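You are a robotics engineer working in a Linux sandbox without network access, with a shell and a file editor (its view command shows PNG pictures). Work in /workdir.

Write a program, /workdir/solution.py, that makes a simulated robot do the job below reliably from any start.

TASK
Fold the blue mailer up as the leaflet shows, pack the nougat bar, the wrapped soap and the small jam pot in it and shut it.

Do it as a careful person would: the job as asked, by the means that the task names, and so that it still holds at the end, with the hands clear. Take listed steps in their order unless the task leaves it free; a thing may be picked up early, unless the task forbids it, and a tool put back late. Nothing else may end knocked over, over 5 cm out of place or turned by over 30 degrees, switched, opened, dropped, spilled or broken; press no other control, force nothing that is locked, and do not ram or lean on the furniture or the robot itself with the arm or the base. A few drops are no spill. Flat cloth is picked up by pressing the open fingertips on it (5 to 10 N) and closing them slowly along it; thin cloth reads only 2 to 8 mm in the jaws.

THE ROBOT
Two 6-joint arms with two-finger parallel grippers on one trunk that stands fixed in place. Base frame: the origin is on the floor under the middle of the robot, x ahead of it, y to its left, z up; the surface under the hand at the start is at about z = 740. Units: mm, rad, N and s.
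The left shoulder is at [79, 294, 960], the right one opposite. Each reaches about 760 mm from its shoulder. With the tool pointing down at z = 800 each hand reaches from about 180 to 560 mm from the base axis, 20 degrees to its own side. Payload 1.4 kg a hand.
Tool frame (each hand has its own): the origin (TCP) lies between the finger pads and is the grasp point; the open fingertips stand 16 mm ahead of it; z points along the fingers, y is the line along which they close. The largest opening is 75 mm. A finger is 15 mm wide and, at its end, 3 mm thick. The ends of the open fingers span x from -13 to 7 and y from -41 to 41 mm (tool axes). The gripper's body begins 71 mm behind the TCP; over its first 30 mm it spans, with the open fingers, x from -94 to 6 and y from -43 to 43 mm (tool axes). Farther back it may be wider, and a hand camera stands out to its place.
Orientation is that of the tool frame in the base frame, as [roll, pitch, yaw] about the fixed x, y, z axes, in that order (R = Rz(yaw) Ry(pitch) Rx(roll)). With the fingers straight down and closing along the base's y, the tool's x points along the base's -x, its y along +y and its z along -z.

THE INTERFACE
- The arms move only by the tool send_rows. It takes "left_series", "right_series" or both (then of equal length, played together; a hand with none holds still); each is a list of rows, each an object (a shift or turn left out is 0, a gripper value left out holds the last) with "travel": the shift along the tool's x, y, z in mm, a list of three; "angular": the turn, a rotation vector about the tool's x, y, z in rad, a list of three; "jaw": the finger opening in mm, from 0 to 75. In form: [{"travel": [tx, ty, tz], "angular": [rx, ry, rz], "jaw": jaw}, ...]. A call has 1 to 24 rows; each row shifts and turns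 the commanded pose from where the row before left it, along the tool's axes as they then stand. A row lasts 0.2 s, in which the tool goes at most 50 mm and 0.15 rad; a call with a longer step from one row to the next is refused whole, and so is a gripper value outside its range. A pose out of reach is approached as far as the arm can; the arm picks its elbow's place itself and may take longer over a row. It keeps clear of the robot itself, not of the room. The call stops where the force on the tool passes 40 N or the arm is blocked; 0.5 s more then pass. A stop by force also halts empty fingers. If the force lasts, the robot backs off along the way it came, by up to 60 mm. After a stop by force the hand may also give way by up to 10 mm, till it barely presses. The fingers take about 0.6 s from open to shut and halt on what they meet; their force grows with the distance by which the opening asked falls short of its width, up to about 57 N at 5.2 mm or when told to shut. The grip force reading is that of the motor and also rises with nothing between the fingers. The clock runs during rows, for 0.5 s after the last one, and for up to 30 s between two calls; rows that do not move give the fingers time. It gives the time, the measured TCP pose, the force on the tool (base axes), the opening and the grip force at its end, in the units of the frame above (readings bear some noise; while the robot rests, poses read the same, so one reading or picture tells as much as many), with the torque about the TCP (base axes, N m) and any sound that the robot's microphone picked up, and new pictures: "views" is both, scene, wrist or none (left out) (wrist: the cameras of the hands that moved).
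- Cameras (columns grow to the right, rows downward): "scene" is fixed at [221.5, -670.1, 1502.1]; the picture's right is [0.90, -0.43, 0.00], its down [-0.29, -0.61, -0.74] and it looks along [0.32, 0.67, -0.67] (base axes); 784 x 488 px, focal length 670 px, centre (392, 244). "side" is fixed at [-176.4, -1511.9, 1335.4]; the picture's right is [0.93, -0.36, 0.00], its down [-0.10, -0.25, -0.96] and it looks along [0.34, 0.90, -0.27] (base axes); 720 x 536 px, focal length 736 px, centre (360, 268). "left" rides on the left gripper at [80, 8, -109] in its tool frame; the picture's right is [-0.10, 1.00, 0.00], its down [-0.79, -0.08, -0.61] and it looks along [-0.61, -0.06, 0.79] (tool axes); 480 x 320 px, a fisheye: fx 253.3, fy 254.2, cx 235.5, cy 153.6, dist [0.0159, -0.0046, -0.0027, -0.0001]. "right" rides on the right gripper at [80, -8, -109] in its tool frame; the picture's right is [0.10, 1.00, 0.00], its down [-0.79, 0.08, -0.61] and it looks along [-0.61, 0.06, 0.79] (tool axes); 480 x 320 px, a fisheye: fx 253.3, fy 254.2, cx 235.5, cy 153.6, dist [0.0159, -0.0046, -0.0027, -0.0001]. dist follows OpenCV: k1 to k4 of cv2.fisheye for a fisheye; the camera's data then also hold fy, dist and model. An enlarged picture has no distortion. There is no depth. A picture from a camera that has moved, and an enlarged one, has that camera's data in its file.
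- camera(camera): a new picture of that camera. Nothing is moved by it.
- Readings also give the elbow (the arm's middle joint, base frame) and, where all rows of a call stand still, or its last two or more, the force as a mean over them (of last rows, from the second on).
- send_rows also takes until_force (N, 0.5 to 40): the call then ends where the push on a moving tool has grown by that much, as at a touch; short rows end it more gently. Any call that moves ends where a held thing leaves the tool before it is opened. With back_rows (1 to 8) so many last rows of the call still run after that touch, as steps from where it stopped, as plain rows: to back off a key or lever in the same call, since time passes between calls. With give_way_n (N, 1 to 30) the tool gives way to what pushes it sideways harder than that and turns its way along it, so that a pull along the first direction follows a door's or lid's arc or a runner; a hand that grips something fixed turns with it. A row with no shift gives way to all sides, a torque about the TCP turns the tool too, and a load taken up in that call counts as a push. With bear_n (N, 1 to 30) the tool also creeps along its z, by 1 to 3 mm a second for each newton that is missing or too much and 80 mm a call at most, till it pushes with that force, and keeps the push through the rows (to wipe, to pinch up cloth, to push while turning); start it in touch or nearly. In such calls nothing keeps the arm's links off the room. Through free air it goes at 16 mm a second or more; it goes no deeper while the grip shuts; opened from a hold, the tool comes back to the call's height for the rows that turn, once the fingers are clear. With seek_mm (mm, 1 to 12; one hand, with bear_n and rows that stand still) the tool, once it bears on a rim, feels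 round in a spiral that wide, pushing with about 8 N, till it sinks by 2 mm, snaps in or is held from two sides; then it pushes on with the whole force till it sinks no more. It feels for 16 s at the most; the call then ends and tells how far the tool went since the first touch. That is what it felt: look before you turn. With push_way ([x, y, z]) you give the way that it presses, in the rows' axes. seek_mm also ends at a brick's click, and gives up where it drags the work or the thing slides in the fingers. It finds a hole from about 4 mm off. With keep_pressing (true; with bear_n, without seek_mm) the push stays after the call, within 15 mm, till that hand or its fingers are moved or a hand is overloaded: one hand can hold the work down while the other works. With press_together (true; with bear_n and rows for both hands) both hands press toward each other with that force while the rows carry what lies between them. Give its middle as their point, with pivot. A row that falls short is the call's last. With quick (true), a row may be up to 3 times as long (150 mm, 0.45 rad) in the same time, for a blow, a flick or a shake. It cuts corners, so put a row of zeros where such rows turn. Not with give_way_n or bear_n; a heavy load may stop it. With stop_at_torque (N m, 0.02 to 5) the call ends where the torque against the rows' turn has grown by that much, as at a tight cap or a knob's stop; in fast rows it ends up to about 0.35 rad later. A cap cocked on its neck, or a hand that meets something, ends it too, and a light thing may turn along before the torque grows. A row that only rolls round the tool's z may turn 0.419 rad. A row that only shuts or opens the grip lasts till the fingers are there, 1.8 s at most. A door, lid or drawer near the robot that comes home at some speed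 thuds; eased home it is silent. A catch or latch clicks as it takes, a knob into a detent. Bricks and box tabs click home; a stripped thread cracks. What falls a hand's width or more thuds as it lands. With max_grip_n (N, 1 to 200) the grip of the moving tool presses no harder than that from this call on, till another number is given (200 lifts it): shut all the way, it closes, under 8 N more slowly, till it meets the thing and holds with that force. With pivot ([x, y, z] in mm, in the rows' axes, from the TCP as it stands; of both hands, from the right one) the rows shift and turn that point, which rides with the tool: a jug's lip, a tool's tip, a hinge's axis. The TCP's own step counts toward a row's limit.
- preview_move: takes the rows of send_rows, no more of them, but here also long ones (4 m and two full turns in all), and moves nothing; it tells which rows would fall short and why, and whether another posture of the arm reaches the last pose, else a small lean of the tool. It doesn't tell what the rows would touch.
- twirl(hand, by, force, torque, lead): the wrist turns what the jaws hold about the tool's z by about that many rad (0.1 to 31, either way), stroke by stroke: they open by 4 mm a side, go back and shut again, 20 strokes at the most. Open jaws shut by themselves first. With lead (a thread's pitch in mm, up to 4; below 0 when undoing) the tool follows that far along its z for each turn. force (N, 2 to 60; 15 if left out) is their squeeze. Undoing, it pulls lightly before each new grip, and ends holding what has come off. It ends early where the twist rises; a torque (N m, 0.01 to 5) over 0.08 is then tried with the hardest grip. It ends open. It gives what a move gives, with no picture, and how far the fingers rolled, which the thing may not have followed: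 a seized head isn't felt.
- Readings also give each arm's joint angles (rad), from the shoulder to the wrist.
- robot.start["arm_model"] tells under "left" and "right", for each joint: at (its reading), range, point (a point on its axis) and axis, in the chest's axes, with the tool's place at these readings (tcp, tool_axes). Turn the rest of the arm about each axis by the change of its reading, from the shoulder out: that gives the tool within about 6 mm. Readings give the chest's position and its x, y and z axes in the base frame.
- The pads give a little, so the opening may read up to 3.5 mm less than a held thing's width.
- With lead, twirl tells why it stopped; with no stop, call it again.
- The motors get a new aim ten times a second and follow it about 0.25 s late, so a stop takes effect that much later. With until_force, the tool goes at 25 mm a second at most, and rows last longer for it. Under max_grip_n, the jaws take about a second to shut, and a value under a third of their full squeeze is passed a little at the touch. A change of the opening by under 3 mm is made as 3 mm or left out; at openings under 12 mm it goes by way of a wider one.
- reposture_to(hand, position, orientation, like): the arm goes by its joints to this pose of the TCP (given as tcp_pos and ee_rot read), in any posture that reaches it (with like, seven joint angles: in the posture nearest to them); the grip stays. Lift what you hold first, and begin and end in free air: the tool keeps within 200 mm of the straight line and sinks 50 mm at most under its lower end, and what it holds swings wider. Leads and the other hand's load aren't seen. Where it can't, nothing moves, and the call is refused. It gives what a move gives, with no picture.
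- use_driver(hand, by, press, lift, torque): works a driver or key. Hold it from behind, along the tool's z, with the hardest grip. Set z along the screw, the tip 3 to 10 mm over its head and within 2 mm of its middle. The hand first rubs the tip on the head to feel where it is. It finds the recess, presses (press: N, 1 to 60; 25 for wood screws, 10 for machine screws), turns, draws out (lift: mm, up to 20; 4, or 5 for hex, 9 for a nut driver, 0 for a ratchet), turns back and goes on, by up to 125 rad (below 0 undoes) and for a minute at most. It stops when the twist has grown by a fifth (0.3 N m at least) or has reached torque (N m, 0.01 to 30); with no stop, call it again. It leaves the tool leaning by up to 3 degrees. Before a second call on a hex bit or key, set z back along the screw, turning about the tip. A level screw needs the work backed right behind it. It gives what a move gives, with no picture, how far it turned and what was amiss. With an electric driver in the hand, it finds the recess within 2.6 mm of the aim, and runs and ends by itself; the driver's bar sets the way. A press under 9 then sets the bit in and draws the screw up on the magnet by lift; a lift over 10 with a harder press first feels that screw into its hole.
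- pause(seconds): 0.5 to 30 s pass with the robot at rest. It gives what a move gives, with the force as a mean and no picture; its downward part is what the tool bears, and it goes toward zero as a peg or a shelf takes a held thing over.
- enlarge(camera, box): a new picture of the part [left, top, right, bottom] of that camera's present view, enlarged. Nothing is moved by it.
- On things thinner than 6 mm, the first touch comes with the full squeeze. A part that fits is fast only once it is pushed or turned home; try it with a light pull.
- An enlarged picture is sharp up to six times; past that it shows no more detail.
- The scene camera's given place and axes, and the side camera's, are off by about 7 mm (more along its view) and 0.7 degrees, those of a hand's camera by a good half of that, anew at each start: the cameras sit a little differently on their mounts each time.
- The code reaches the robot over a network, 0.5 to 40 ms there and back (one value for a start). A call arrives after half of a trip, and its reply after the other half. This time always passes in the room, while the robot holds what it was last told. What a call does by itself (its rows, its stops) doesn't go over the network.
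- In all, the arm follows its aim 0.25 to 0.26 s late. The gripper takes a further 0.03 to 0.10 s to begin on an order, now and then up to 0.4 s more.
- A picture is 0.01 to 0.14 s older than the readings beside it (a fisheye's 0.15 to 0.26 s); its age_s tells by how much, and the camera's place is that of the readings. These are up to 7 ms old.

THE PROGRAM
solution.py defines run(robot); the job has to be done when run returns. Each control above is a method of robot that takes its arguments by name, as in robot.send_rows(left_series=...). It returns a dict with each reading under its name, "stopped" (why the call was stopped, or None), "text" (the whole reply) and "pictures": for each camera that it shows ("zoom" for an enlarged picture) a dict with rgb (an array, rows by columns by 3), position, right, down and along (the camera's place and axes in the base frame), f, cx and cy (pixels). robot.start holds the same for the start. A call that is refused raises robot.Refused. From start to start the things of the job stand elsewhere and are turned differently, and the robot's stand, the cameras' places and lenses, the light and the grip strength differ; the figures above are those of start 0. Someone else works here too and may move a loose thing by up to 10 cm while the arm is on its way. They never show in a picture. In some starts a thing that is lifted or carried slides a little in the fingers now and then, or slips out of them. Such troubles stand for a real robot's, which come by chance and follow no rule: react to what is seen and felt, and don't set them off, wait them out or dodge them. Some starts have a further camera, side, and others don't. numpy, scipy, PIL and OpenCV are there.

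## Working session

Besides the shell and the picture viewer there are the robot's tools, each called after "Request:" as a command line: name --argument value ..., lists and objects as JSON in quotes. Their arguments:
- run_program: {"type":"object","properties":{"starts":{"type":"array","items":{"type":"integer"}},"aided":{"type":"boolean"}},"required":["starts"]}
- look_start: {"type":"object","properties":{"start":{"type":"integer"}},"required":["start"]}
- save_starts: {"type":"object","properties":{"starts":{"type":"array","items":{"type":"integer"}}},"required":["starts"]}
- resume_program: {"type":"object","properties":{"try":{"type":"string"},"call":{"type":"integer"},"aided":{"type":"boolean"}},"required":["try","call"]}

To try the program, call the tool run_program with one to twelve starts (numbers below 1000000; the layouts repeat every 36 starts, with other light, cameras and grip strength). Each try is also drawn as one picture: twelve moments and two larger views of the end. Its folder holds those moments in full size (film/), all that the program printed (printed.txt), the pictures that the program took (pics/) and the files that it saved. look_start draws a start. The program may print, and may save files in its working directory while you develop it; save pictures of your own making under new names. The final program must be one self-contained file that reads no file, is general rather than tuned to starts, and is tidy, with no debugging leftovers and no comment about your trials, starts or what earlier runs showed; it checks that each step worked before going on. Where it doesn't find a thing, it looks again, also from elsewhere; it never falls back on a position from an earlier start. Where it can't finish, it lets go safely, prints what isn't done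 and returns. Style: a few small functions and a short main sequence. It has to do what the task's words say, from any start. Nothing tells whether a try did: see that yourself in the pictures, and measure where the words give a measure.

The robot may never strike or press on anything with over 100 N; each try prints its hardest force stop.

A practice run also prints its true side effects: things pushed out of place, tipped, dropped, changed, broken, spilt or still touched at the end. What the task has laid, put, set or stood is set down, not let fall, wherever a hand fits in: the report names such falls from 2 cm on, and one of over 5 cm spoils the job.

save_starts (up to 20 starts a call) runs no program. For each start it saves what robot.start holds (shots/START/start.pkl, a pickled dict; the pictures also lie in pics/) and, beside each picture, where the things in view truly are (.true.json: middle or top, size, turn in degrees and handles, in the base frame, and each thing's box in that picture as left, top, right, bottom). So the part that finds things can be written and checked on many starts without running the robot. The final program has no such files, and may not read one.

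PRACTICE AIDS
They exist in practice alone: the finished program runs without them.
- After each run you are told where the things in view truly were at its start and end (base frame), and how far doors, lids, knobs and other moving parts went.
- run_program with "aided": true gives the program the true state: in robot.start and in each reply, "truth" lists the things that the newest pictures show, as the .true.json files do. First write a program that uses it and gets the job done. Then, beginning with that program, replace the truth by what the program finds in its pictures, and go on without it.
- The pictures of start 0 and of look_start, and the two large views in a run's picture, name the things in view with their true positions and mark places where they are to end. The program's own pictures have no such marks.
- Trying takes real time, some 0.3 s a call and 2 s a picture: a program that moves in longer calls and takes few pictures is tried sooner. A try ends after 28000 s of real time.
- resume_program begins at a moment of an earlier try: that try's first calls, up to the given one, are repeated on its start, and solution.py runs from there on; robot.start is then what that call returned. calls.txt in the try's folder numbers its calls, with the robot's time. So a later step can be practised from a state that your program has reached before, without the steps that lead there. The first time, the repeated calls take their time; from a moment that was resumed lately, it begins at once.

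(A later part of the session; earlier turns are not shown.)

Request:
run_program --starts '[115]'

```text
start 115: the program ran to its end; ended at 74 s after 67 calls; force stops 0; side effects: none; picture: runs/079_start115/film.png
truly, at the start (base frame, mm): blue mailer middle [463.0, -234.0, 741.0], turned -98.0 degrees; nougat bar middle [375.0, 46.0, 748.0], turned 15.0 degrees; blue mailer inside top [467.0, -235.0, 743.0], turned -98.0 degrees; wrapped soap middle [508.0, 44.0, 750.0], turned -66.0 degrees; small jam pot middle [357.0, 123.0, 755.0], turned -169.0 degrees; blue mailer front wall middle [377.0, -222.0, 741.0], turned to 0.0 degrees (shut 90.0, open 0.0); blue mailer right front ear middle [362.0, -336.0, 741.0], turned to -0.0 degrees (shut 90.0, open 0.0); blue mailer left front ear middle [394.0, -108.0, 741.0], turned to -0.0 degrees (shut 90.0, open 0.0); blue mailer right outer wall middle [445.0, -357.0, 741.0], turned to -0.0 degrees (shut 90.0, open 0.0); blue mailer left outer wall middle [481.0, -112.0, 741.0], turned to -0.0 degrees (shut 90.0, open 0.0); blue mailer right wall top middle [440.0, -391.0, 741.0], turned to 0.0 degrees (shut 90.0, open 0.0); blue mailer left wall top middle [485.0, -78.0, 741.0], turned to 0.0 degrees (shut 90.0, open 0.0); blue mailer back wall middle [549.0, -247.0, 741.0], turned to -0.0 degrees (shut 90.0, open 0.0); blue mailer right inner wall middle [435.0, -423.0, 741.0], turned to 0.0 degrees (shut 90.0, open 0.0); blue mailer left inner wall middle [490.0, -45.0, 741.0], turned to 0.0 degrees (shut 90.0, open 0.0); blue mailer right back ear middle [531.0, -360.0, 741.0], turned to 0.0 degrees (shut 90.0, open 0.0)
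truly, at the end (base frame, mm): blue mailer middle [463.0, -234.0, 741.0], turned -98.0 degrees; nougat bar middle [375.0, 46.0, 748.0], turned 15.0 degrees; blue mailer inside top [467.0, -235.0, 743.0], turned -98.0 degrees; wrapped soap middle [508.0, 44.0, 750.0], turned -66.0 degrees; small jam pot middle [357.0, 123.0, 755.0], turned -169.0 degrees; blue mailer right front ear middle [362.0, -336.0, 741.0], turned to -0.0 degrees (shut 90.0, open 0.0); blue mailer right inner wall middle [435.0, -423.0, 741.0], turned to 0.0 degrees (shut 90.0, open 0.0); blue mailer right wall top middle [440.0, -391.0, 741.0], turned to 0.0 degrees (shut 90.0, open 0.0); blue mailer right outer wall middle [445.0, -357.0, 741.0], turned to -0.0 degrees (shut 90.0, open 0.0); blue mailer front wall middle [377.0, -222.0, 741.0], turned to 0.0 degrees (shut 90.0, open 0.0); blue mailer right back ear middle [531.0, -360.0, 741.0], turned to 0.0 degrees (shut 90.0, open 0.0); blue mailer back wall middle [549.0, -247.0, 741.0], turned to -0.0 degrees (shut 90.0, open 0.0); blue mailer left front ear middle [394.0, -108.0, 741.0], turned to -0.0 degrees (shut 90.0, open 0.0); blue mailer right lid wing middle [619.0, -363.0, 741.0], turned to 0.0 degrees (shut 90.0, open 0.0); blue mailer left outer wall middle [481.0, -112.0, 741.0], turned to -0.0 degrees (shut 90.0, open 0.0); blue mailer left wall top middle [485.0, -78.0, 741.0], turned to 0.0 degrees (shut 90.0, open 0.0)
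truly, parts that move: blue mailer front wall turns from 90 (shut) to 0 (open) degrees: 0 at the start, 0 to 0 on the way, 0 at the end; blue mailer right front ear turns from 90 (shut) to 0 (open) degrees: -0 at the start, -0 to -0 on the way, -0 at the end; blue mailer left front ear turns from 90 (shut) to 0 (open) degrees: -0 at the start, -0 to -0 on the way, -0 at the end; blue mailer right outer wall turns from 90 (shut) to 0 (open) degrees: -0 at the start, -0 to -0 on the way, -0 at the end; blue mailer left outer wall turns from 90 (shut) to 0 (open) degrees: -0 at the start, -0 to -0 on the way, -0 at the end; blue mailer right wall top turns from 90 (shut) to 0 (open) degrees: 0 at the start, 0 to 0 on the way, 0 at the end; blue mailer left wall top turns from 90 (shut) to 0 (open) degrees: 0 at the start, 0 to 0 on the way, 0 at the end; blue mailer back wall turns from 90 (shut) to 0 (open) degrees: -0 at the start, -0 to -0 on the way, -0 at the end
```

```bash
cd /workdir; ls; wc -l src/*
```

```text
dev
old
pics
runs
shots
solution.py
src
start0
tmp
  178 src/a_geom.py
  191 src/b_vision.py
  318 src/c_robot.py
  423 src/d_fold.py
  194 src/e_pack.py
   88 src/f_close.py
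   26 src/g_main.py
 1418 total
```

```bash
cd /workdir; cat src/a_*.py src/b_*.py
```

```text
"""Folds the blue mailer, packs the nougat bar, the soap and the jam pot in it and shuts it.

Lengths are in mm, angles in degrees (joints in rad) and poses are 4 x 4 matrices. The mailer's frame
has its origin in the middle of the base panel, U toward the lid, V to the left and Z up.
"""
import re
from collections import namedtuple
from contextlib import suppress
from itertools import product

import cv2
import numpy as np
from numpy.linalg import norm
from scipy.spatial.transform import Rotation

LEFT, RIGHT = 'left', 'right'
SIDE = {LEFT: 1, RIGHT: -1}
OTHER = {LEFT: RIGHT, RIGHT: LEFT}
U, V, Z = np.eye(3)
TABLE = 740.
CARD = 2.5


class Stuck(Exception):
    """A step of the job could not be done."""


# ---------------------------------------------------------------- poses

def vec(*values):
    return np.array(values, float)


def sin(angle):
    return np.sin(np.radians(angle))


def cos(angle):
    return np.cos(np.radians(angle))


def heading(way):
    return np.degrees(np.arctan2(way[1], way[0]))


def rot(axis, angle):
    return cv2.Rodrigues(axis * np.radians(angle))[0]


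def rotvec(turn):
    return Rotation.from_matrix(turn[:3, :3]).as_rotvec()


def pose(turn=np.eye(3), place=(0, 0, 0)):
    result = np.eye(4)
    result[:3, :3], result[:3, 3] = turn, place
    return result


def shift(x=0, y=0, z=0):
    return pose(place=(x, y, z))


def inv(frame):
    return pose(frame[:3, :3].T, -frame[:3, :3].T @ frame[:3, 3])


def apply(frame, points):
    return np.asarray(points, float) @ frame[:3, :3].T + frame[:3, 3]


def about(point, axis, angle):
    turn = rot(axis, angle)
    return pose(turn, point - turn @ point)


def twist(frame):
    """A small pose as six numbers: the turn as mm of arc at 200 mm, and the shift."""
    return np.r_[200 * rotvec(frame), frame[:3, 3]]


def untwist(x):
    return pose(cv2.Rodrigues(x[:3] / 200)[0], x[3:6])


def blend(a, b, part):
    step = twist(inv(a) @ b)
    return a @ untwist(step * part)


def steps_between(a, b, step, turn):
    x = twist(inv(a) @ b)
    return max(1, int(np.ceil(max(norm(x[3:]) / step, np.degrees(norm(x[:3]) / 200) / turn))))


def on_table(x, y, yaw):
    return pose(rot(Z, yaw), (x, y, TABLE + CARD / 2))


def least_squares(residual, x, rounds):
    """Gauss-Newton; gives the solution and its information matrix."""
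    for _ in range(rounds):
        r = residual(x)
        jac = np.stack([(residual(x + .01 * d) - r) / .01 for d in np.eye(len(x))], 1)
        x = x - np.linalg.lstsq(jac, r, rcond=None)[0]
    return x, jac.T @ jac


# ---------------------------------------------------------------- the mailer's shape

def mailer_panels():
    """name: (parent, a point of the crease, the crease's axis, outline), all as in the flat blank."""
    panels = {
        'base': (None, None, None, [(-56.5, -93.3), (56.5, -93.3), (56.5, 93.3), (-56.5, 93.3)]),
        'front': ('base', -56.5 * U, V, [(-56.5, -91), (-56.5, 91), (-117.7, 91), (-117.7, 10), (-111, 8),
                                         (-107.5, 0), (-111, -8), (-117.7, -10), (-117.7, -91)]),
        'back': ('base', 56.5 * U, -V, [(56.5, -91), (117.7, -91), (117.7, 91), (56.5, 91)]),
        'lid': ('back', 117.7 * U, -V, [(117.7, -82), (227.5, -82), (227.5, 82), (117.7, 82)]),
        'tuck': ('lid', 227.5 * U, -V, [(227.5, -78), (262, -78), (270, -76), (277, -71), (281, -64), (282.5, -57),
                                        (282.5, 57), (281, 64), (277, 71), (270, 76), (262, 78), (227.5, 78)])}
    ear = [(60.3, 89.9), (115.3, 89.9), (113.5, 118), (100, 143.3), (64, 143.3), (60.3, 139.5)]
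    for hand, s in SIDE.items():
        for name, parent, crease, outline in (
                ('front ear', 'front', 89.9, [(-u, v) for u, v in ear]),
                ('back ear', 'back', 89.9, ear),
                ('outer', 'base', 93.3, [(-56.5, 93.3), (56.5, 93.3), (58, 98), (58, 154.3), (-58, 154.3), (-58, 98)]),
                ('top', hand + ' outer', 154.3, [(-54, 154.3), (54, 154.3), (54, 161.1), (-54, 161.1)]),
                ('inner', hand + ' top', 161.1, [(-54, 161.1), (54, 161.1), (51, 221.3), (-51, 221.3)]),
                ('wing', 'lid', 82, [(121, 82), (221, 82), (202.5, 135), (167, 135), (147, 122.5), (132, 108.5),
                                     (124, 96)])):
            panels[f'{hand} {name}'] = (parent, s * crease * V, s * U, [(u, s * v) for u, v in outline])
    return panels


PANELS = mailer_panels()


def panel_frames(folds):
    """Where each panel of the flat blank gets to when the creases are folded by these angles."""
    frames = {'base': np.eye(4)}
    for name, (parent, point, axis, _) in PANELS.items():
        if parent:
            frames[name] = frames[parent] @ about(point, axis, folds[name]) if name in folds else frames[parent]
    return frames


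def panel(name, **folds):
    return panel_frames(folds)[name]


def inside(outline, points):
    a = np.asarray(outline, float)
    b = np.roll(a, -1, 0)
    x, y = points[:, :1], points[:, 1:2]
    crossing = a[:, 0] + (b[:, 0] - a[:, 0]) * (y - a[:, 1]) / (b[:, 1] - a[:, 1] + 1e-12)
    return (((a[:, 1] > y) != (b[:, 1] > y)) & (x < crossing)).sum(1) % 2 == 1


def edge_points():
    """Points along all outlines: their panel, place, outward way and whether the card is cut there."""
    owner, places, ways = [], [], []
    for index, (*_, outline) in enumerate(PANELS.values()):
        corners = np.c_[outline, np.zeros(len(outline))]
        for a, b in zip(corners, np.roll(corners, -1, 0)):
            count = int(norm(b - a) // 5)
            out = np.cross(b - a, Z) / norm(b - a)
            out = -out if inside(outline, ((a + b) / 2 + .3 * out)[None])[0] else out
            owner += [index] * count
            places += [a + (b - a) * (k + .5) / count for k in range(count)]
            ways += [out] * count
    places, ways = np.array(places), np.array(ways)
    joined = np.any([inside(outline, places + .8 * ways) for *_, outline in PANELS.values()], 0)
    return np.array(owner), places, ways, ~joined


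EDGE_PANEL, EDGE_PLACE, EDGE_OUT, EDGE_CUT = edge_points()


# ---------------------------------------------------------------- seeing the mailer

def camera_pose(picture):
    return pose(np.stack([picture['right'], picture['down'], picture['along']], 1), picture['position'])


def project(picture, camera, points):
    x, y, z = np.moveaxis(apply(inv(camera), points), -1, 0)
    if picture.get('model') == 'fisheye':
        r = np.maximum(np.hypot(x, y), 1e-9)
        t = np.arctan2(r, z)
        scale = t * np.polyval([*picture['dist'][::-1], 1], t * t) / r
    else:
        scale = 1 / np.maximum(z, 1e-3)
    return np.stack([picture['cx'] + picture['f'] * x * scale,
                     picture['cy'] + picture.get('fy', picture['f']) * y * scale], -1)


def smooth(picture, sigma=.6):
    return cv2.GaussianBlur(picture['rgb'].astype('f4'), (0, 0), sigma)


def sample(image, pixels):
    pixels = np.asarray(pixels, 'f4') - .5
    return cv2.remap(image, pixels[..., 0], pixels[..., 1], cv2.INTER_LINEAR, borderMode=cv2.BORDER_REPLICATE)


def in_picture(image, pixels):
    return np.all((pixels > 2) & (pixels < vec(*image.shape[1::-1]) - 2), -1)


def blueness(colours):
    return (colours[..., 2] - colours[..., 0]) / (colours.sum(-1) + 30)


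def plan_view(picture, camera, corner, shape, cell, height):
    """The picture laid on a level grid (rows along y, columns along x), and where it covers the grid."""
    x, y = np.meshgrid(corner[0] + cell * np.arange(shape[1]), corner[1] + cell * np.arange(shape[0]))
    points = np.stack([x, y, np.full(shape, TABLE + height)], -1)
    pixels = project(picture, camera, points)
    rays = points - camera[:3, 3]
    seen = (rays @ camera[:3, 2] > .3 * norm(rays, axis=-1)) & in_picture(picture['rgb'], pixels)
    return sample(smooth(picture), pixels), seen


def find_blank(views, yaws):
    """The rough pose of the flat blank, by matching its silhouette with the blue in the pictures."""
    corner, cell = vec(-150, -850), 5
    evidence = np.zeros((300, 240), 'f4')
    for picture, camera in views:
        colours, seen = plan_view(picture, camera, corner, evidence.shape, cell, CARD)
        evidence += seen * ((blueness(colours) > .1) * 1. - (blueness(colours) < -.08))
    matches = []
    for yaw in yaws:
        shape = np.zeros((133, 133), 'u1')
        for *_, outline in PANELS.values():
            cv2.fillPoly(shape, [np.int32((outline @ rot(Z, yaw)[:2, :2].T / cell + 66) * 16)], 1, shift=4)
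        template = np.float32(2. * shape - cv2.dilate(shape, np.ones((9, 9), 'u1')))
        _, score, _, place = cv2.minMaxLoc(cv2.matchTemplate(evidence, template, cv2.TM_CCORR))
        matches.append((score / shape.sum(), *(corner + cell * (vec(*place) + 66)), yaw))
    score, *best = max(matches)
    return on_table(*best) if score > .15 else None


def follow_mailer(picture, camera, box, folds):
    """The level pose near box at which the mailer's silhouette covers the most blue and the least wood."""
    blue = blueness(smooth(picture)[2::4, 2::4])
    evidence, rim = (blue > .1) * 1. - (blue < -.08), on_panels(folds, EDGE_PANEL, EDGE_PLACE)

    def score(box):
        shape, pixels = np.zeros(evidence.shape, 'u1'), np.int32(project(picture, camera, apply(box, rim)) * 4)
        for index in range(len(PANELS)):
            cv2.fillPoly(shape, [pixels[EDGE_PANEL == index]], 1, shift=4)
        return evidence[shape > 0].sum()

    for step in 40, 40, 30, 20, 20, 15, 10, 10, 7, 5, 3:
        box = max((box @ pose(rot(Z, turn * step / 3), (u * step, v * step, 0))
                   for u in (0, -1, 1) for v in (0, -1, 1) for turn in (0, -1, 1)), key=score)
    return box


def first_hit(frames, eye, points):
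    """For the ray from the eye to each point, the part of that way at which it first meets a panel."""
    nearest = np.full(len(points), np.inf)
    for name, frame in frames.items():
        start = apply(inv(frame), eye)
        way = apply(inv(frame), points) - start
        part = -start[2] / (way[:, 2] + 1e-9)
        hit = (part > 0) & inside(PANELS[name][3], start + way * part[:, None])
        nearest = np.where(hit, np.minimum(nearest, part), nearest)
    return nearest


def on_panels(folds, owner, points):
    frames = np.array(list(panel_frames(folds).values()))[owner]
    return np.einsum('nij,nj->ni', frames[:, :3, :3], points) + frames[:, :3, 3]


def visible_edges(picture, view, folds):
    """The edge points at which a blue face is seen to end on its brown cut or on the background."""
    frames, eye = panel_frames(folds), view[:3, 3]
    ray = np.array([apply(inv(frame), eye) for frame in frames.values()])[EDGE_PANEL] - EDGE_PLACE
    distance = norm(ray, axis=1)
    points = EDGE_PLACE + np.sign(ray[:, 2:]) * Z * CARD / 2
    places = on_panels(folds, EDGE_PANEL, points)
    cut_pixels = CARD * (ray * EDGE_OUT).sum(1) / distance ** 2 * picture['f']
    alone = np.isinf(first_hit(frames, eye, on_panels(folds, EDGE_PANEL, points + 5 * EDGE_OUT)))
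    return points, ((abs(ray[:, 2]) > .15 * distance) & (first_hit(frames, eye, places) > 1 - 1 / distance)
                    & (alone | EDGE_CUT & (cut_pixels > 1.3)) & ((places - eye) @ view[:3, 2] > .4 * distance)
                    & in_picture(picture['rgb'], project(picture, view, places)))


def find_edges(image, pixels, outward, reach):
    """Along each outward line, the nearest clear change from blue to a warm colour."""
    offsets = np.arange(-reach - 2.5, reach + 2.51, .5)
    lines = pixels[:, None] + outward[:, None] * offsets[:, None]
    colours = sample(image, lines)
    blue, valid = blueness(colours), in_picture(image, lines)
    beyond = np.minimum(blue[:, 7:-3], blue[:, 10:])
    clear = (blue[:, :-10] > .07) & (beyond < np.minimum(.02, blue[:, :-10] - .12)) & valid[:, :-10] & valid[:, 10:]
    score = clear * np.minimum(blue[:, 3:-7] - blue[:, 7:-3], 1) * (1 - .6 * abs(offsets[5:-5]) / reach)
    best = score.argmax(1)
    level = np.take_along_axis(colours[..., 2] - colours[..., 0], best[:, None] + np.arange(11), 1)
    level = np.minimum.accumulate(level, 1)
    share = (level - level[:, -1:]) / (level[:, :1] - level[:, -1:] + 1e-6)
    return pixels + outward * (offsets[best] + .5 * (share.sum(1) - .5))[:, None], score.max(1) > .03


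def fit_mailer(picture, view, folds, spread, loose, reaches=(18, 12, 8, 5, 3, 3)):
    """Refines the camera's pose in the mailer's frame and the loose folds, by the edges in one picture.

    spread says how far the mailer's pose may be off (as a twist), loose the same for each fold.
    Gives the number of edge points that agree, the view, the folds and the view's information matrix.
    """
    image, names, x = smooth(picture), list(loose), np.zeros(6 + len(loose))

    def state(x):
        return view @ untwist(x), {**folds, **{n: folds.get(n, 0) + d for n, d in zip(names, x[6:])}}

    def pixels(x, owner, points):
        camera, angles = state(x)
        return project(picture, camera, on_panels(angles, owner, points))

    for reach in reaches:
        points, seen = visible_edges(picture, *state(x))
        owner, points, out = EDGE_PANEL[seen], points[seen], EDGE_OUT[seen]
        if len(points) < 25:
            return 0, view, folds, None
        here = pixels(x, owner, points)
        normal = (pixels(x, owner, points + np.cross(out, Z)) - here)[:, ::-1] * (1, -1)
        normal *= np.sign(((pixels(x, owner, points + out) - here) * normal).sum(1))[:, None]
        normal /= norm(normal, axis=1)[:, None] + 1e-9
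        targets, found = find_edges(image, here, normal, reach)

        def error(x):
            return ((pixels(x, owner, points) - targets) * normal).sum(1)[found]

        def prior(x):
            return np.r_[twist(view @ inv(state(x)[0])) / spread, x[6:] / vec(*loose.values())]

        for _ in range(3):
            weight = 1 / np.hypot(1, error(x) / max(.6, reach / 5)) ** 1.5
            x, information = least_squares(lambda x: np.r_[weight * error(x), 2 * prior(x)], x, 1)
    return (abs(error(x)) < 1).sum(), *state(x), information[:6, :6]


def find_tips(picture, camera, opening):
    """How far the fingertips, seen against the blue card, lie from their nominal places (tool axes)."""
    blue, found = blueness(smooth(picture, 1)), []
    tips = np.array([(5, s * (opening / 2 + 1.5), 13.6) for s in (-1, 1)])
    for column, row in project(picture, camera, tips).astype(int):
        left, top = max(0, column - 55), max(0, row - 55)
        window = blue[top:row + 75, left:column + 55]
        dull = window < .55 * np.median(window[:12])
        if not dull.any():
            return None
        brown = cv2.dilate(np.uint8(window < np.median(window[dull]) - .13), np.ones((5, 5), 'u1'))
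        grey = np.uint8(dull & (brown == 0))
        labels = cv2.connectedComponents(cv2.morphologyEx(grey, cv2.MORPH_OPEN, np.ones((3, 3), 'u1')))[1]
        if not labels[-1].any():
            return None
        rows, columns = np.nonzero(labels == np.bincount(labels[-1])[1:].argmax() + 1)
        found.append((left + columns[rows < rows.min() + 5].mean() + .5, top + rows.min()))

    def error(x):
        return (project(picture, camera, tips + x) - found).ravel()

    offset = least_squares(error, np.zeros(3), 3)[0]
    return offset if abs(error(offset)).max() < 3 and norm(offset) < 14 else None
```

```bash
cd /workdir; cat src/c_*.py
```

```text
# ---------------------------------------------------------------- the arms

TIP = vec(-1.5, 0, 16)
SAG = np.radians([0, .06, 0, .46, .3, 0])
GIVE = SAG + 1 / vec(200, 280, 240, 20, 14, 10)
FLAW_SPREAD = np.r_[200 * np.radians([.5, .7, .7, 3, 2, 4]), [1] * 3, [6] * 3, [1.4] * 3, [10] * 3]
SIX = [0, 1, 3, 4, 5, 6]
STRAIGHT_ELBOW = .42


class Blocked(Stuck):
    """A move was stopped by force."""


def read_pose(reply, hand):
    return pose(Rotation.from_euler('xyz', reply[hand + '_ee_rot']).as_matrix(), reply[hand + '_tcp_pos'])


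def read_joints(reply, hand):
    return np.array(reply[hand + '_joint angles'])[SIX]


def facing(way, camera_side):
    """The tool's axes with the fingers along way and the camera toward camera_side."""
    z = way / norm(way)
    y = np.cross(z, camera_side) / norm(np.cross(z, camera_side))
    return np.stack([np.cross(y, z), y, z], 1)


def leaning(azimuth, lean=0, tilt=0, roll=0):
    """The tool's axes, pointing down and by lean toward azimuth, with the camera behind."""
    return rot(Z, azimuth) @ rot(V, -lean) @ rot(U, tilt) @ rot(Z, roll) @ facing(-Z, -U)


def tool_at(axes, place, point=TIP):
    """The tool's pose that brings its point to the place."""
    return pose(axes, np.asarray(place, float) - axes @ point)


def fingertip(side, opening):
    return TIP + side * opening / 2 * V


class Arm:
    """An arm's kinematics, the flaws of its readings (joints, camera, shoulder) and its present aim."""

    def __init__(self, start, hand):
        model, chest = start['arm_model'][hand], np.array(start['chest position'])
        self.rest, self.limits = np.array(model['at'])[SIX], np.array(model['range'])[SIX]
        self.limits[2, 0] = STRAIGHT_ELBOW
        self.points, self.axes = np.array(model['point'])[SIX] + chest, np.array(model['axis'])[SIX]
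        self.axes /= norm(self.axes, axis=1)[:, None]
        self.tool = pose(Rotation.from_matrix(np.array(model['tool_axes']).T).as_matrix(), model['tcp'] + chest)
        self.hand, self.flaws, self.tip_offset = hand, np.zeros(18), np.zeros(3)
        self.mount = inv(read_pose(start, hand)) @ camera_pose(start['pictures'][hand])
        self.goal, self.sent, self.push = read_pose(start, hand), read_pose(start, hand), np.zeros(3)
        self.adrift = False

    def forward(self, joints):
        """The tool's pose, and a point and the way of each joint's axis."""
        frame, points, axes = np.eye(4), [], []
        for point, axis, angle in zip(self.points, self.axes, np.degrees(joints - self.rest)):
            points.append(apply(frame, point))
            axes.append(frame[:3, :3] @ axis)
            frame = frame @ about(point, axis, angle)
        return frame @ self.tool, np.array(points), np.array(axes)

    def inverse(self, target, joints):
        for _ in range(30):
            tool, points, axes = self.forward(joints)
            error = np.r_[target[:3, 3] - tool[:3, 3], 200 * rotvec(target @ inv(tool))]
            if norm(error) < .05:
                break
            jac = np.vstack([np.cross(axes, tool[:3, 3] - points).T, 200 * axes.T])
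            change = np.linalg.solve(jac.T @ jac + 25 * np.eye(6), jac.T @ error)
            joints = np.clip(joints + change * min(1, .5 / (abs(change).max() + 1e-9)), *self.limits.T)
        return joints, norm(error)

    def sagged(self, joints):
        """The joints' angles with the wrist's bending under the hand's weight."""
        tool, points, axes = self.forward(joints)
        moment = .7 * apply(tool, (-44, 0, -100)) + .35 * points[5] + .45 * points[4] - 1.5 * points
        return joints + SAG * (np.cross(moment, -9.81e-3 * Z) * axes).sum(1)

    def true_camera(self, sagged, carried, flaws):
        wrist = self.forward(sagged + flaws[:6] / 200)[0]
        shoulder = shift(*self.points[0]) @ untwist(flaws[12:]) @ shift(*-self.points[0])
        return shoulder @ wrist @ carried @ untwist(flaws[6:12])

    def true_tool(self, joints, read=None):
        carried = self.mount if read is None else inv(self.forward(joints)[0]) @ read @ self.mount
        return self.true_camera(self.sagged(joints), carried, self.flaws) @ inv(self.mount) @ shift(*self.tip_offset)

    def command(self, goal, push, joints):
        """The pose to ask for so that the tool truly is at the goal and pushes there with that force."""
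        asked = goal
        for _ in range(3):
            joints, miss = self.inverse(asked, joints)
            tool, points, axes = self.forward(joints)
            asked = goal @ inv(self.true_tool(joints)) @ tool
        torques = np.cross(axes, apply(tool, TIP) - points) @ push / 1000
        return self.forward(joints + GIVE * torques)[0] @ inv(tool) @ asked, joints, miss

    def bearing(self, place):
        return heading(place[:2] - self.points[0, :2])

    def ease(self, goals, least_elbow=0):
        """How far these poses keep from the joints' ends and from the trunk; below 0 they are out of reach."""
        joints, worst = vec(-np.radians(self.bearing(goals[0][:3, 3])), 1, 1.2, .5, 1.57, 0), 1
        for goal in goals:
            _, joints, miss = self.command(goal, np.zeros(3), joints)
            room = min(apply(goal, (0, 0, -240))[0] - 125, (goal @ self.mount)[0, 3] - 170)
            worst = min(worst, room / 150, joints[2] - least_elbow, abs(joints[:, None] - self.limits).min() - miss / 50)
        return worst


class Bot:
    """The robot, with what it knows of the mailer: its pose (box) and the angles of its creases (folds)."""

    def __init__(self, robot):
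        self.robot, self.reply = robot, robot.start
        self.arms = {hand: Arm(robot.start, hand) for hand in SIDE}
        self.box, self.folds, self.clicks = np.eye(4), {}, 0

    def opening(self, hand):
        return self.reply[hand + '_grip_width']

    def measured(self, hand):
        return self.arms[hand].true_tool(read_joints(self.reply, hand), read_pose(self.reply, hand))

    def aim(self, hand):
        """The hand's present aim in the mailer's frame."""
        return inv(self.box) @ self.arms[hand].goal

    def move(self, hand, *goals, **how):
        """Like go, with the poses in the mailer's frame."""
        self.go(hand, *[self.box @ goal for goal in goals], **how)

    def go(self, hand, *goals, jaw=None, push=(0, 0, 0), step=40, turn=7, **options):
        """Moves through true poses; jaw is one opening or one for each pose, push a force in the mailer's axes."""
        arm, way = self.arms[hand], []
        goals, push = goals or [arm.goal], self.box[:3, :3] @ push
        jaws = np.broadcast_to(np.array(jaw, float), len(goals))
        for k, goal in enumerate(goals):
            count = max(steps_between(arm.goal, goal, step, turn), 1 + (not way and norm(push - arm.push) > 1))
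            for part in np.arange(1, count + 1) / count:
                way.append((blend(arm.goal, goal, part), jaws[k] * part + jaws[max(k - 1, 0)] * (1 - part)))
            arm.goal = goal
        ticks, joints = [], read_joints(self.reply, hand)
        for k, (goal, opening) in enumerate(way):
            force = arm.push + (push - arm.push) * min(1, (k + 1) / min(len(way), 3))
            asked, joints, _ = arm.command(goal, force, joints)
            ticks.append((asked, opening))
        arm.push = push
        self.send(hand, ticks, options)

    def send(self, hand, ticks, options, again=2):
        """Sends commanded poses with their openings, and goes on after a stop that was not by force."""
        arm, other, played, rows = self.arms[hand], self.arms[OTHER[hand]], [], []
        while ticks and len(rows) < 24:
            target, opening = ticks[0]
            count = steps_between(arm.sent, target, 49, 8.3)
            played.append((blend(arm.sent, target, 1 / count), opening))
            step, arm.sent = inv(arm.sent) @ played[-1][0], played[-1][0]
            rows.append({'travel': step[:3, 3].tolist(), 'angular': rotvec(step).tolist()})
            if not np.isnan(opening):
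                rows[-1]['jaw'] = float(np.clip(opening, 0, 75))
            ticks = ticks[count == 1:]
        resting = read_pose(self.reply, other.hand)
        self.reply = self.robot.send_rows(**{hand + '_series': rows}, **options)
        text, stopped = self.reply['text'], self.reply['stopped']
        self.clicks += sum(line.count('click') for line in text.splitlines() if line.startswith('heard'))
        if stopped or 'out of reach' in text:
            arm.sent, arm.adrift = read_pose(self.reply, hand), True
            ticks = played[int(re.findall(r'row (\d+)', stopped or '')[0]) - 1 if 'row' in str(stopped) else -1:] + ticks
            again -= 1
        if stopped:
            held, other.sent, other.adrift = other.sent, resting, True
            if 'left the tool' not in stopped:
                for each in arm, other:
                    each.goal, each.push = self.measured(each.hand), np.zeros(3)
                raise Blocked(f'the {hand} hand met something')
            self.send(other.hand, [(held, np.nan)], {}, 0)
        if ticks and again >= 0:
            self.send(hand, ticks, options, again)

    def park(self, hand, **how):
        self.go(hand, tool_at(leaning(20 * SIDE[hand], 10), (290, SIDE[hand] * 400, 950)), **how)

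    def settle(self, hand):
        """After a stop the commanded pose is known only roughly; in free air this sets it anew."""
        arm = self.arms[hand]
        if arm.adrift and not arm.push.any():
            with suppress(self.robot.Refused):
                self.reply = self.robot.reposture_to(
                    hand=hand, position=arm.sent[:3, 3].tolist(), like=list(self.reply[hand + '_joint angles']),
                    orientation=Rotation.from_matrix(arm.sent[:3, :3]).as_euler('xyz').tolist())
                arm.adrift = False

    def photograph(self, hand):
        """A picture from the hand's camera, with that camera's true pose."""
        self.settle(hand)
        self.reply = self.robot.pause(seconds=.5)
        arm, joints = self.arms[hand], read_joints(self.reply, hand)
        picture = self.robot.camera(camera=hand)['pictures'][hand]
        carried = inv(arm.forward(joints)[0]) @ camera_pose(picture)
        return picture, arm.true_camera(arm.sagged(joints), carried, arm.flaws)

    def look(self, hand, loose={}, slack=5):
        """Brings the mailer's pose and the loose folds up to date from the hand's camera."""
        picture, camera = self.photograph(hand)
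        box, spread = on_table(*self.box[:2, 3], heading(self.box[:, 0])), vec(2, 2, 2 * slack, slack, slack, 1.5)
        starts = [(box, self.folds)] + [(box, {**self.folds, name: self.folds.get(name, 0) + s * loose[name]})
                                        for name in loose for s in (-1, 1) if loose[name] >= 8]
        starts.append((follow_mailer(picture, camera, box, self.folds), self.folds))
        count, view, folds, _ = max((fit_mailer(picture, inv(box) @ camera, folds, spread, loose)
                                     for box, folds in starts), key=lambda fit: fit[0])
        if count >= 35:
            self.box, self.folds = camera @ inv(view), folds
        return count >= 35


# ---------------------------------------------------------------- calibration

def measure_blank(bot, hand, sights):
    """Fits the flat blank in the hand's picture and adds that sight to the list."""
    picture, camera = bot.photograph(hand)
    arm, joints = bot.arms[hand], read_joints(bot.reply, hand)
    found = find_blank([(picture, camera)], heading(bot.box[:, 0]) + np.arange(-24, 25, 2))
    count, view, _, information = max((fit_mailer(picture, inv(box) @ camera, {}, np.full(6, 100), {})
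                                       for box in (bot.box, found) if box is not None), key=lambda fit: fit[0])
    if count >= 60:
        doubt = .4 * np.linalg.inv(information) + np.diag([.6] * 3 + [.7] * 3) ** 2
        carried = inv(arm.forward(joints)[0]) @ camera_pose(picture)
        sights.append((hand, arm.sagged(joints), carried, view, np.linalg.cholesky(np.linalg.inv(doubt)).T))


def solve_flaws(bot, sights):
    """Finds the blank's pose and both arms' flaws from all sights; gives the worst sight's misfit."""
    def unpack(x):
        return on_table(x[0], x[1], x[2] / 3), {LEFT: x[3:21], RIGHT: x[21:]}

    def residual(x):
        box, flaws = unpack(x)
        misfits = [weight @ twist(inv(box @ view) @ bot.arms[hand].true_camera(sagged, carried, flaws[hand]))
                   for hand, sagged, carried, view, weight in sights]
        return np.concatenate([x[3:] / np.tile(FLAW_SPREAD, 2)] + misfits)

    x = np.r_[bot.box[:2, 3], 3 * heading(bot.box[:, 0]), bot.arms[LEFT].flaws, bot.arms[RIGHT].flaws]
    x = least_squares(residual, x, 2)[0]
    bot.box, flaws = unpack(x)
    for hand in SIDE:
        bot.arms[hand].flaws = flaws[hand]
    return norm(residual(x)[36:].reshape(-1, 6), axis=1).max(initial=0)


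def first_in_reach(arm, goals):
    return next((goal for goal in goals if arm.ease([goal]) > .08), None)


def measure_tips(bot, hand):
    """Brings the fingertips so near the blank that they show against it, and finds their true places."""
    arm, offsets = bot.arms[hand], []
    ray = TIP - arm.mount[:3, 3]
    for u, v, height in (0, 30, 50), (14, 18, 42), (-14, 6, 46):
        behind = apply(bot.box, (u, v * SIDE[hand], 0))
        turns = [leaning(arm.bearing(behind), lean) for lean in range(0, 45, 5)]
        goal = first_in_reach(arm, [tool_at(axes, behind + axes @ ray * height / (axes[2] @ ray)) for axes in turns])
        if goal is not None:
            bot.go(hand, goal, jaw=75)
            bot.reply = bot.robot.pause(seconds=.5)
            picture = bot.robot.enlarge(camera=hand, box=[145, 90, 335, 170])['pictures']['zoom']
            offsets.append(find_tips(picture, inv(read_pose(bot.reply, hand)) @ camera_pose(picture), bot.opening(hand)))
    offsets = [offset for offset in offsets if offset is not None]
    if offsets:
        arm.tip_offset = np.median(offsets, 0)
    return bool(offsets)


def survey_blank(bot, hand, sights):
    """Looks at the blank in several postures; tells whether the sights agree."""
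    arm = bot.arms[hand]
    middle = apply(bot.box, (20, np.clip(150 * SIDE[hand] - bot.box[1, 3], -60, 60), 0))
    for lean, tilt, roll, height in ((10, 0, 0, 170), (10, 20, 70, 120), (35, 0, 60, 130), (40, -15, -10, 90),
                                     (30, 10, -70, 130), (0, -20, -70, 110), (0, 0, 0, 80)):
        turns = [leaning(arm.bearing(middle), lean + extra, tilt, roll) for extra in sorted(range(-30, 50, 5), key=abs)]
        goal = first_in_reach(arm, [pose(axes, middle + height * (Z - axes[:, 2] * (1, 1, 0))) for axes in turns])
        if goal is not None:
            bot.go(hand, goal, jaw=75)
            measure_blank(bot, hand, sights)
            if solve_flaws(bot, sights) > 9:
                return False
    return sum(sight[0] == hand for sight in sights) >= 5 and measure_tips(bot, hand)


def calibrate(bot):
    """Learns where the hands truly are, with the flat blank as the target; starts anew if that was moved."""
    views = [(picture, camera_pose(picture)) for picture in bot.robot.start['pictures'].values()]
    for _ in range(3):
        found, sights = find_blank(views, range(-90, 91, 3)), []
        if found is not None:
            bot.box = found
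            for hand in SIDE:
                measure_blank(bot, hand, sights)
            solve_flaws(bot, sights)
            bot.park(LEFT)
            if survey_blank(bot, RIGHT, sights):
                bot.park(RIGHT)
                if survey_blank(bot, LEFT, sights):
                    bot.park(LEFT)
                    return
        for hand in SIDE:
            bot.arms[hand].flaws = np.zeros(18)
            bot.go(hand, tool_at(leaning(-20 * SIDE[hand]), (320, SIDE[hand] * 170, 950)))
        views = [bot.photograph(hand) for hand in SIDE]
    raise Stuck('the flat mailer was not found')
```

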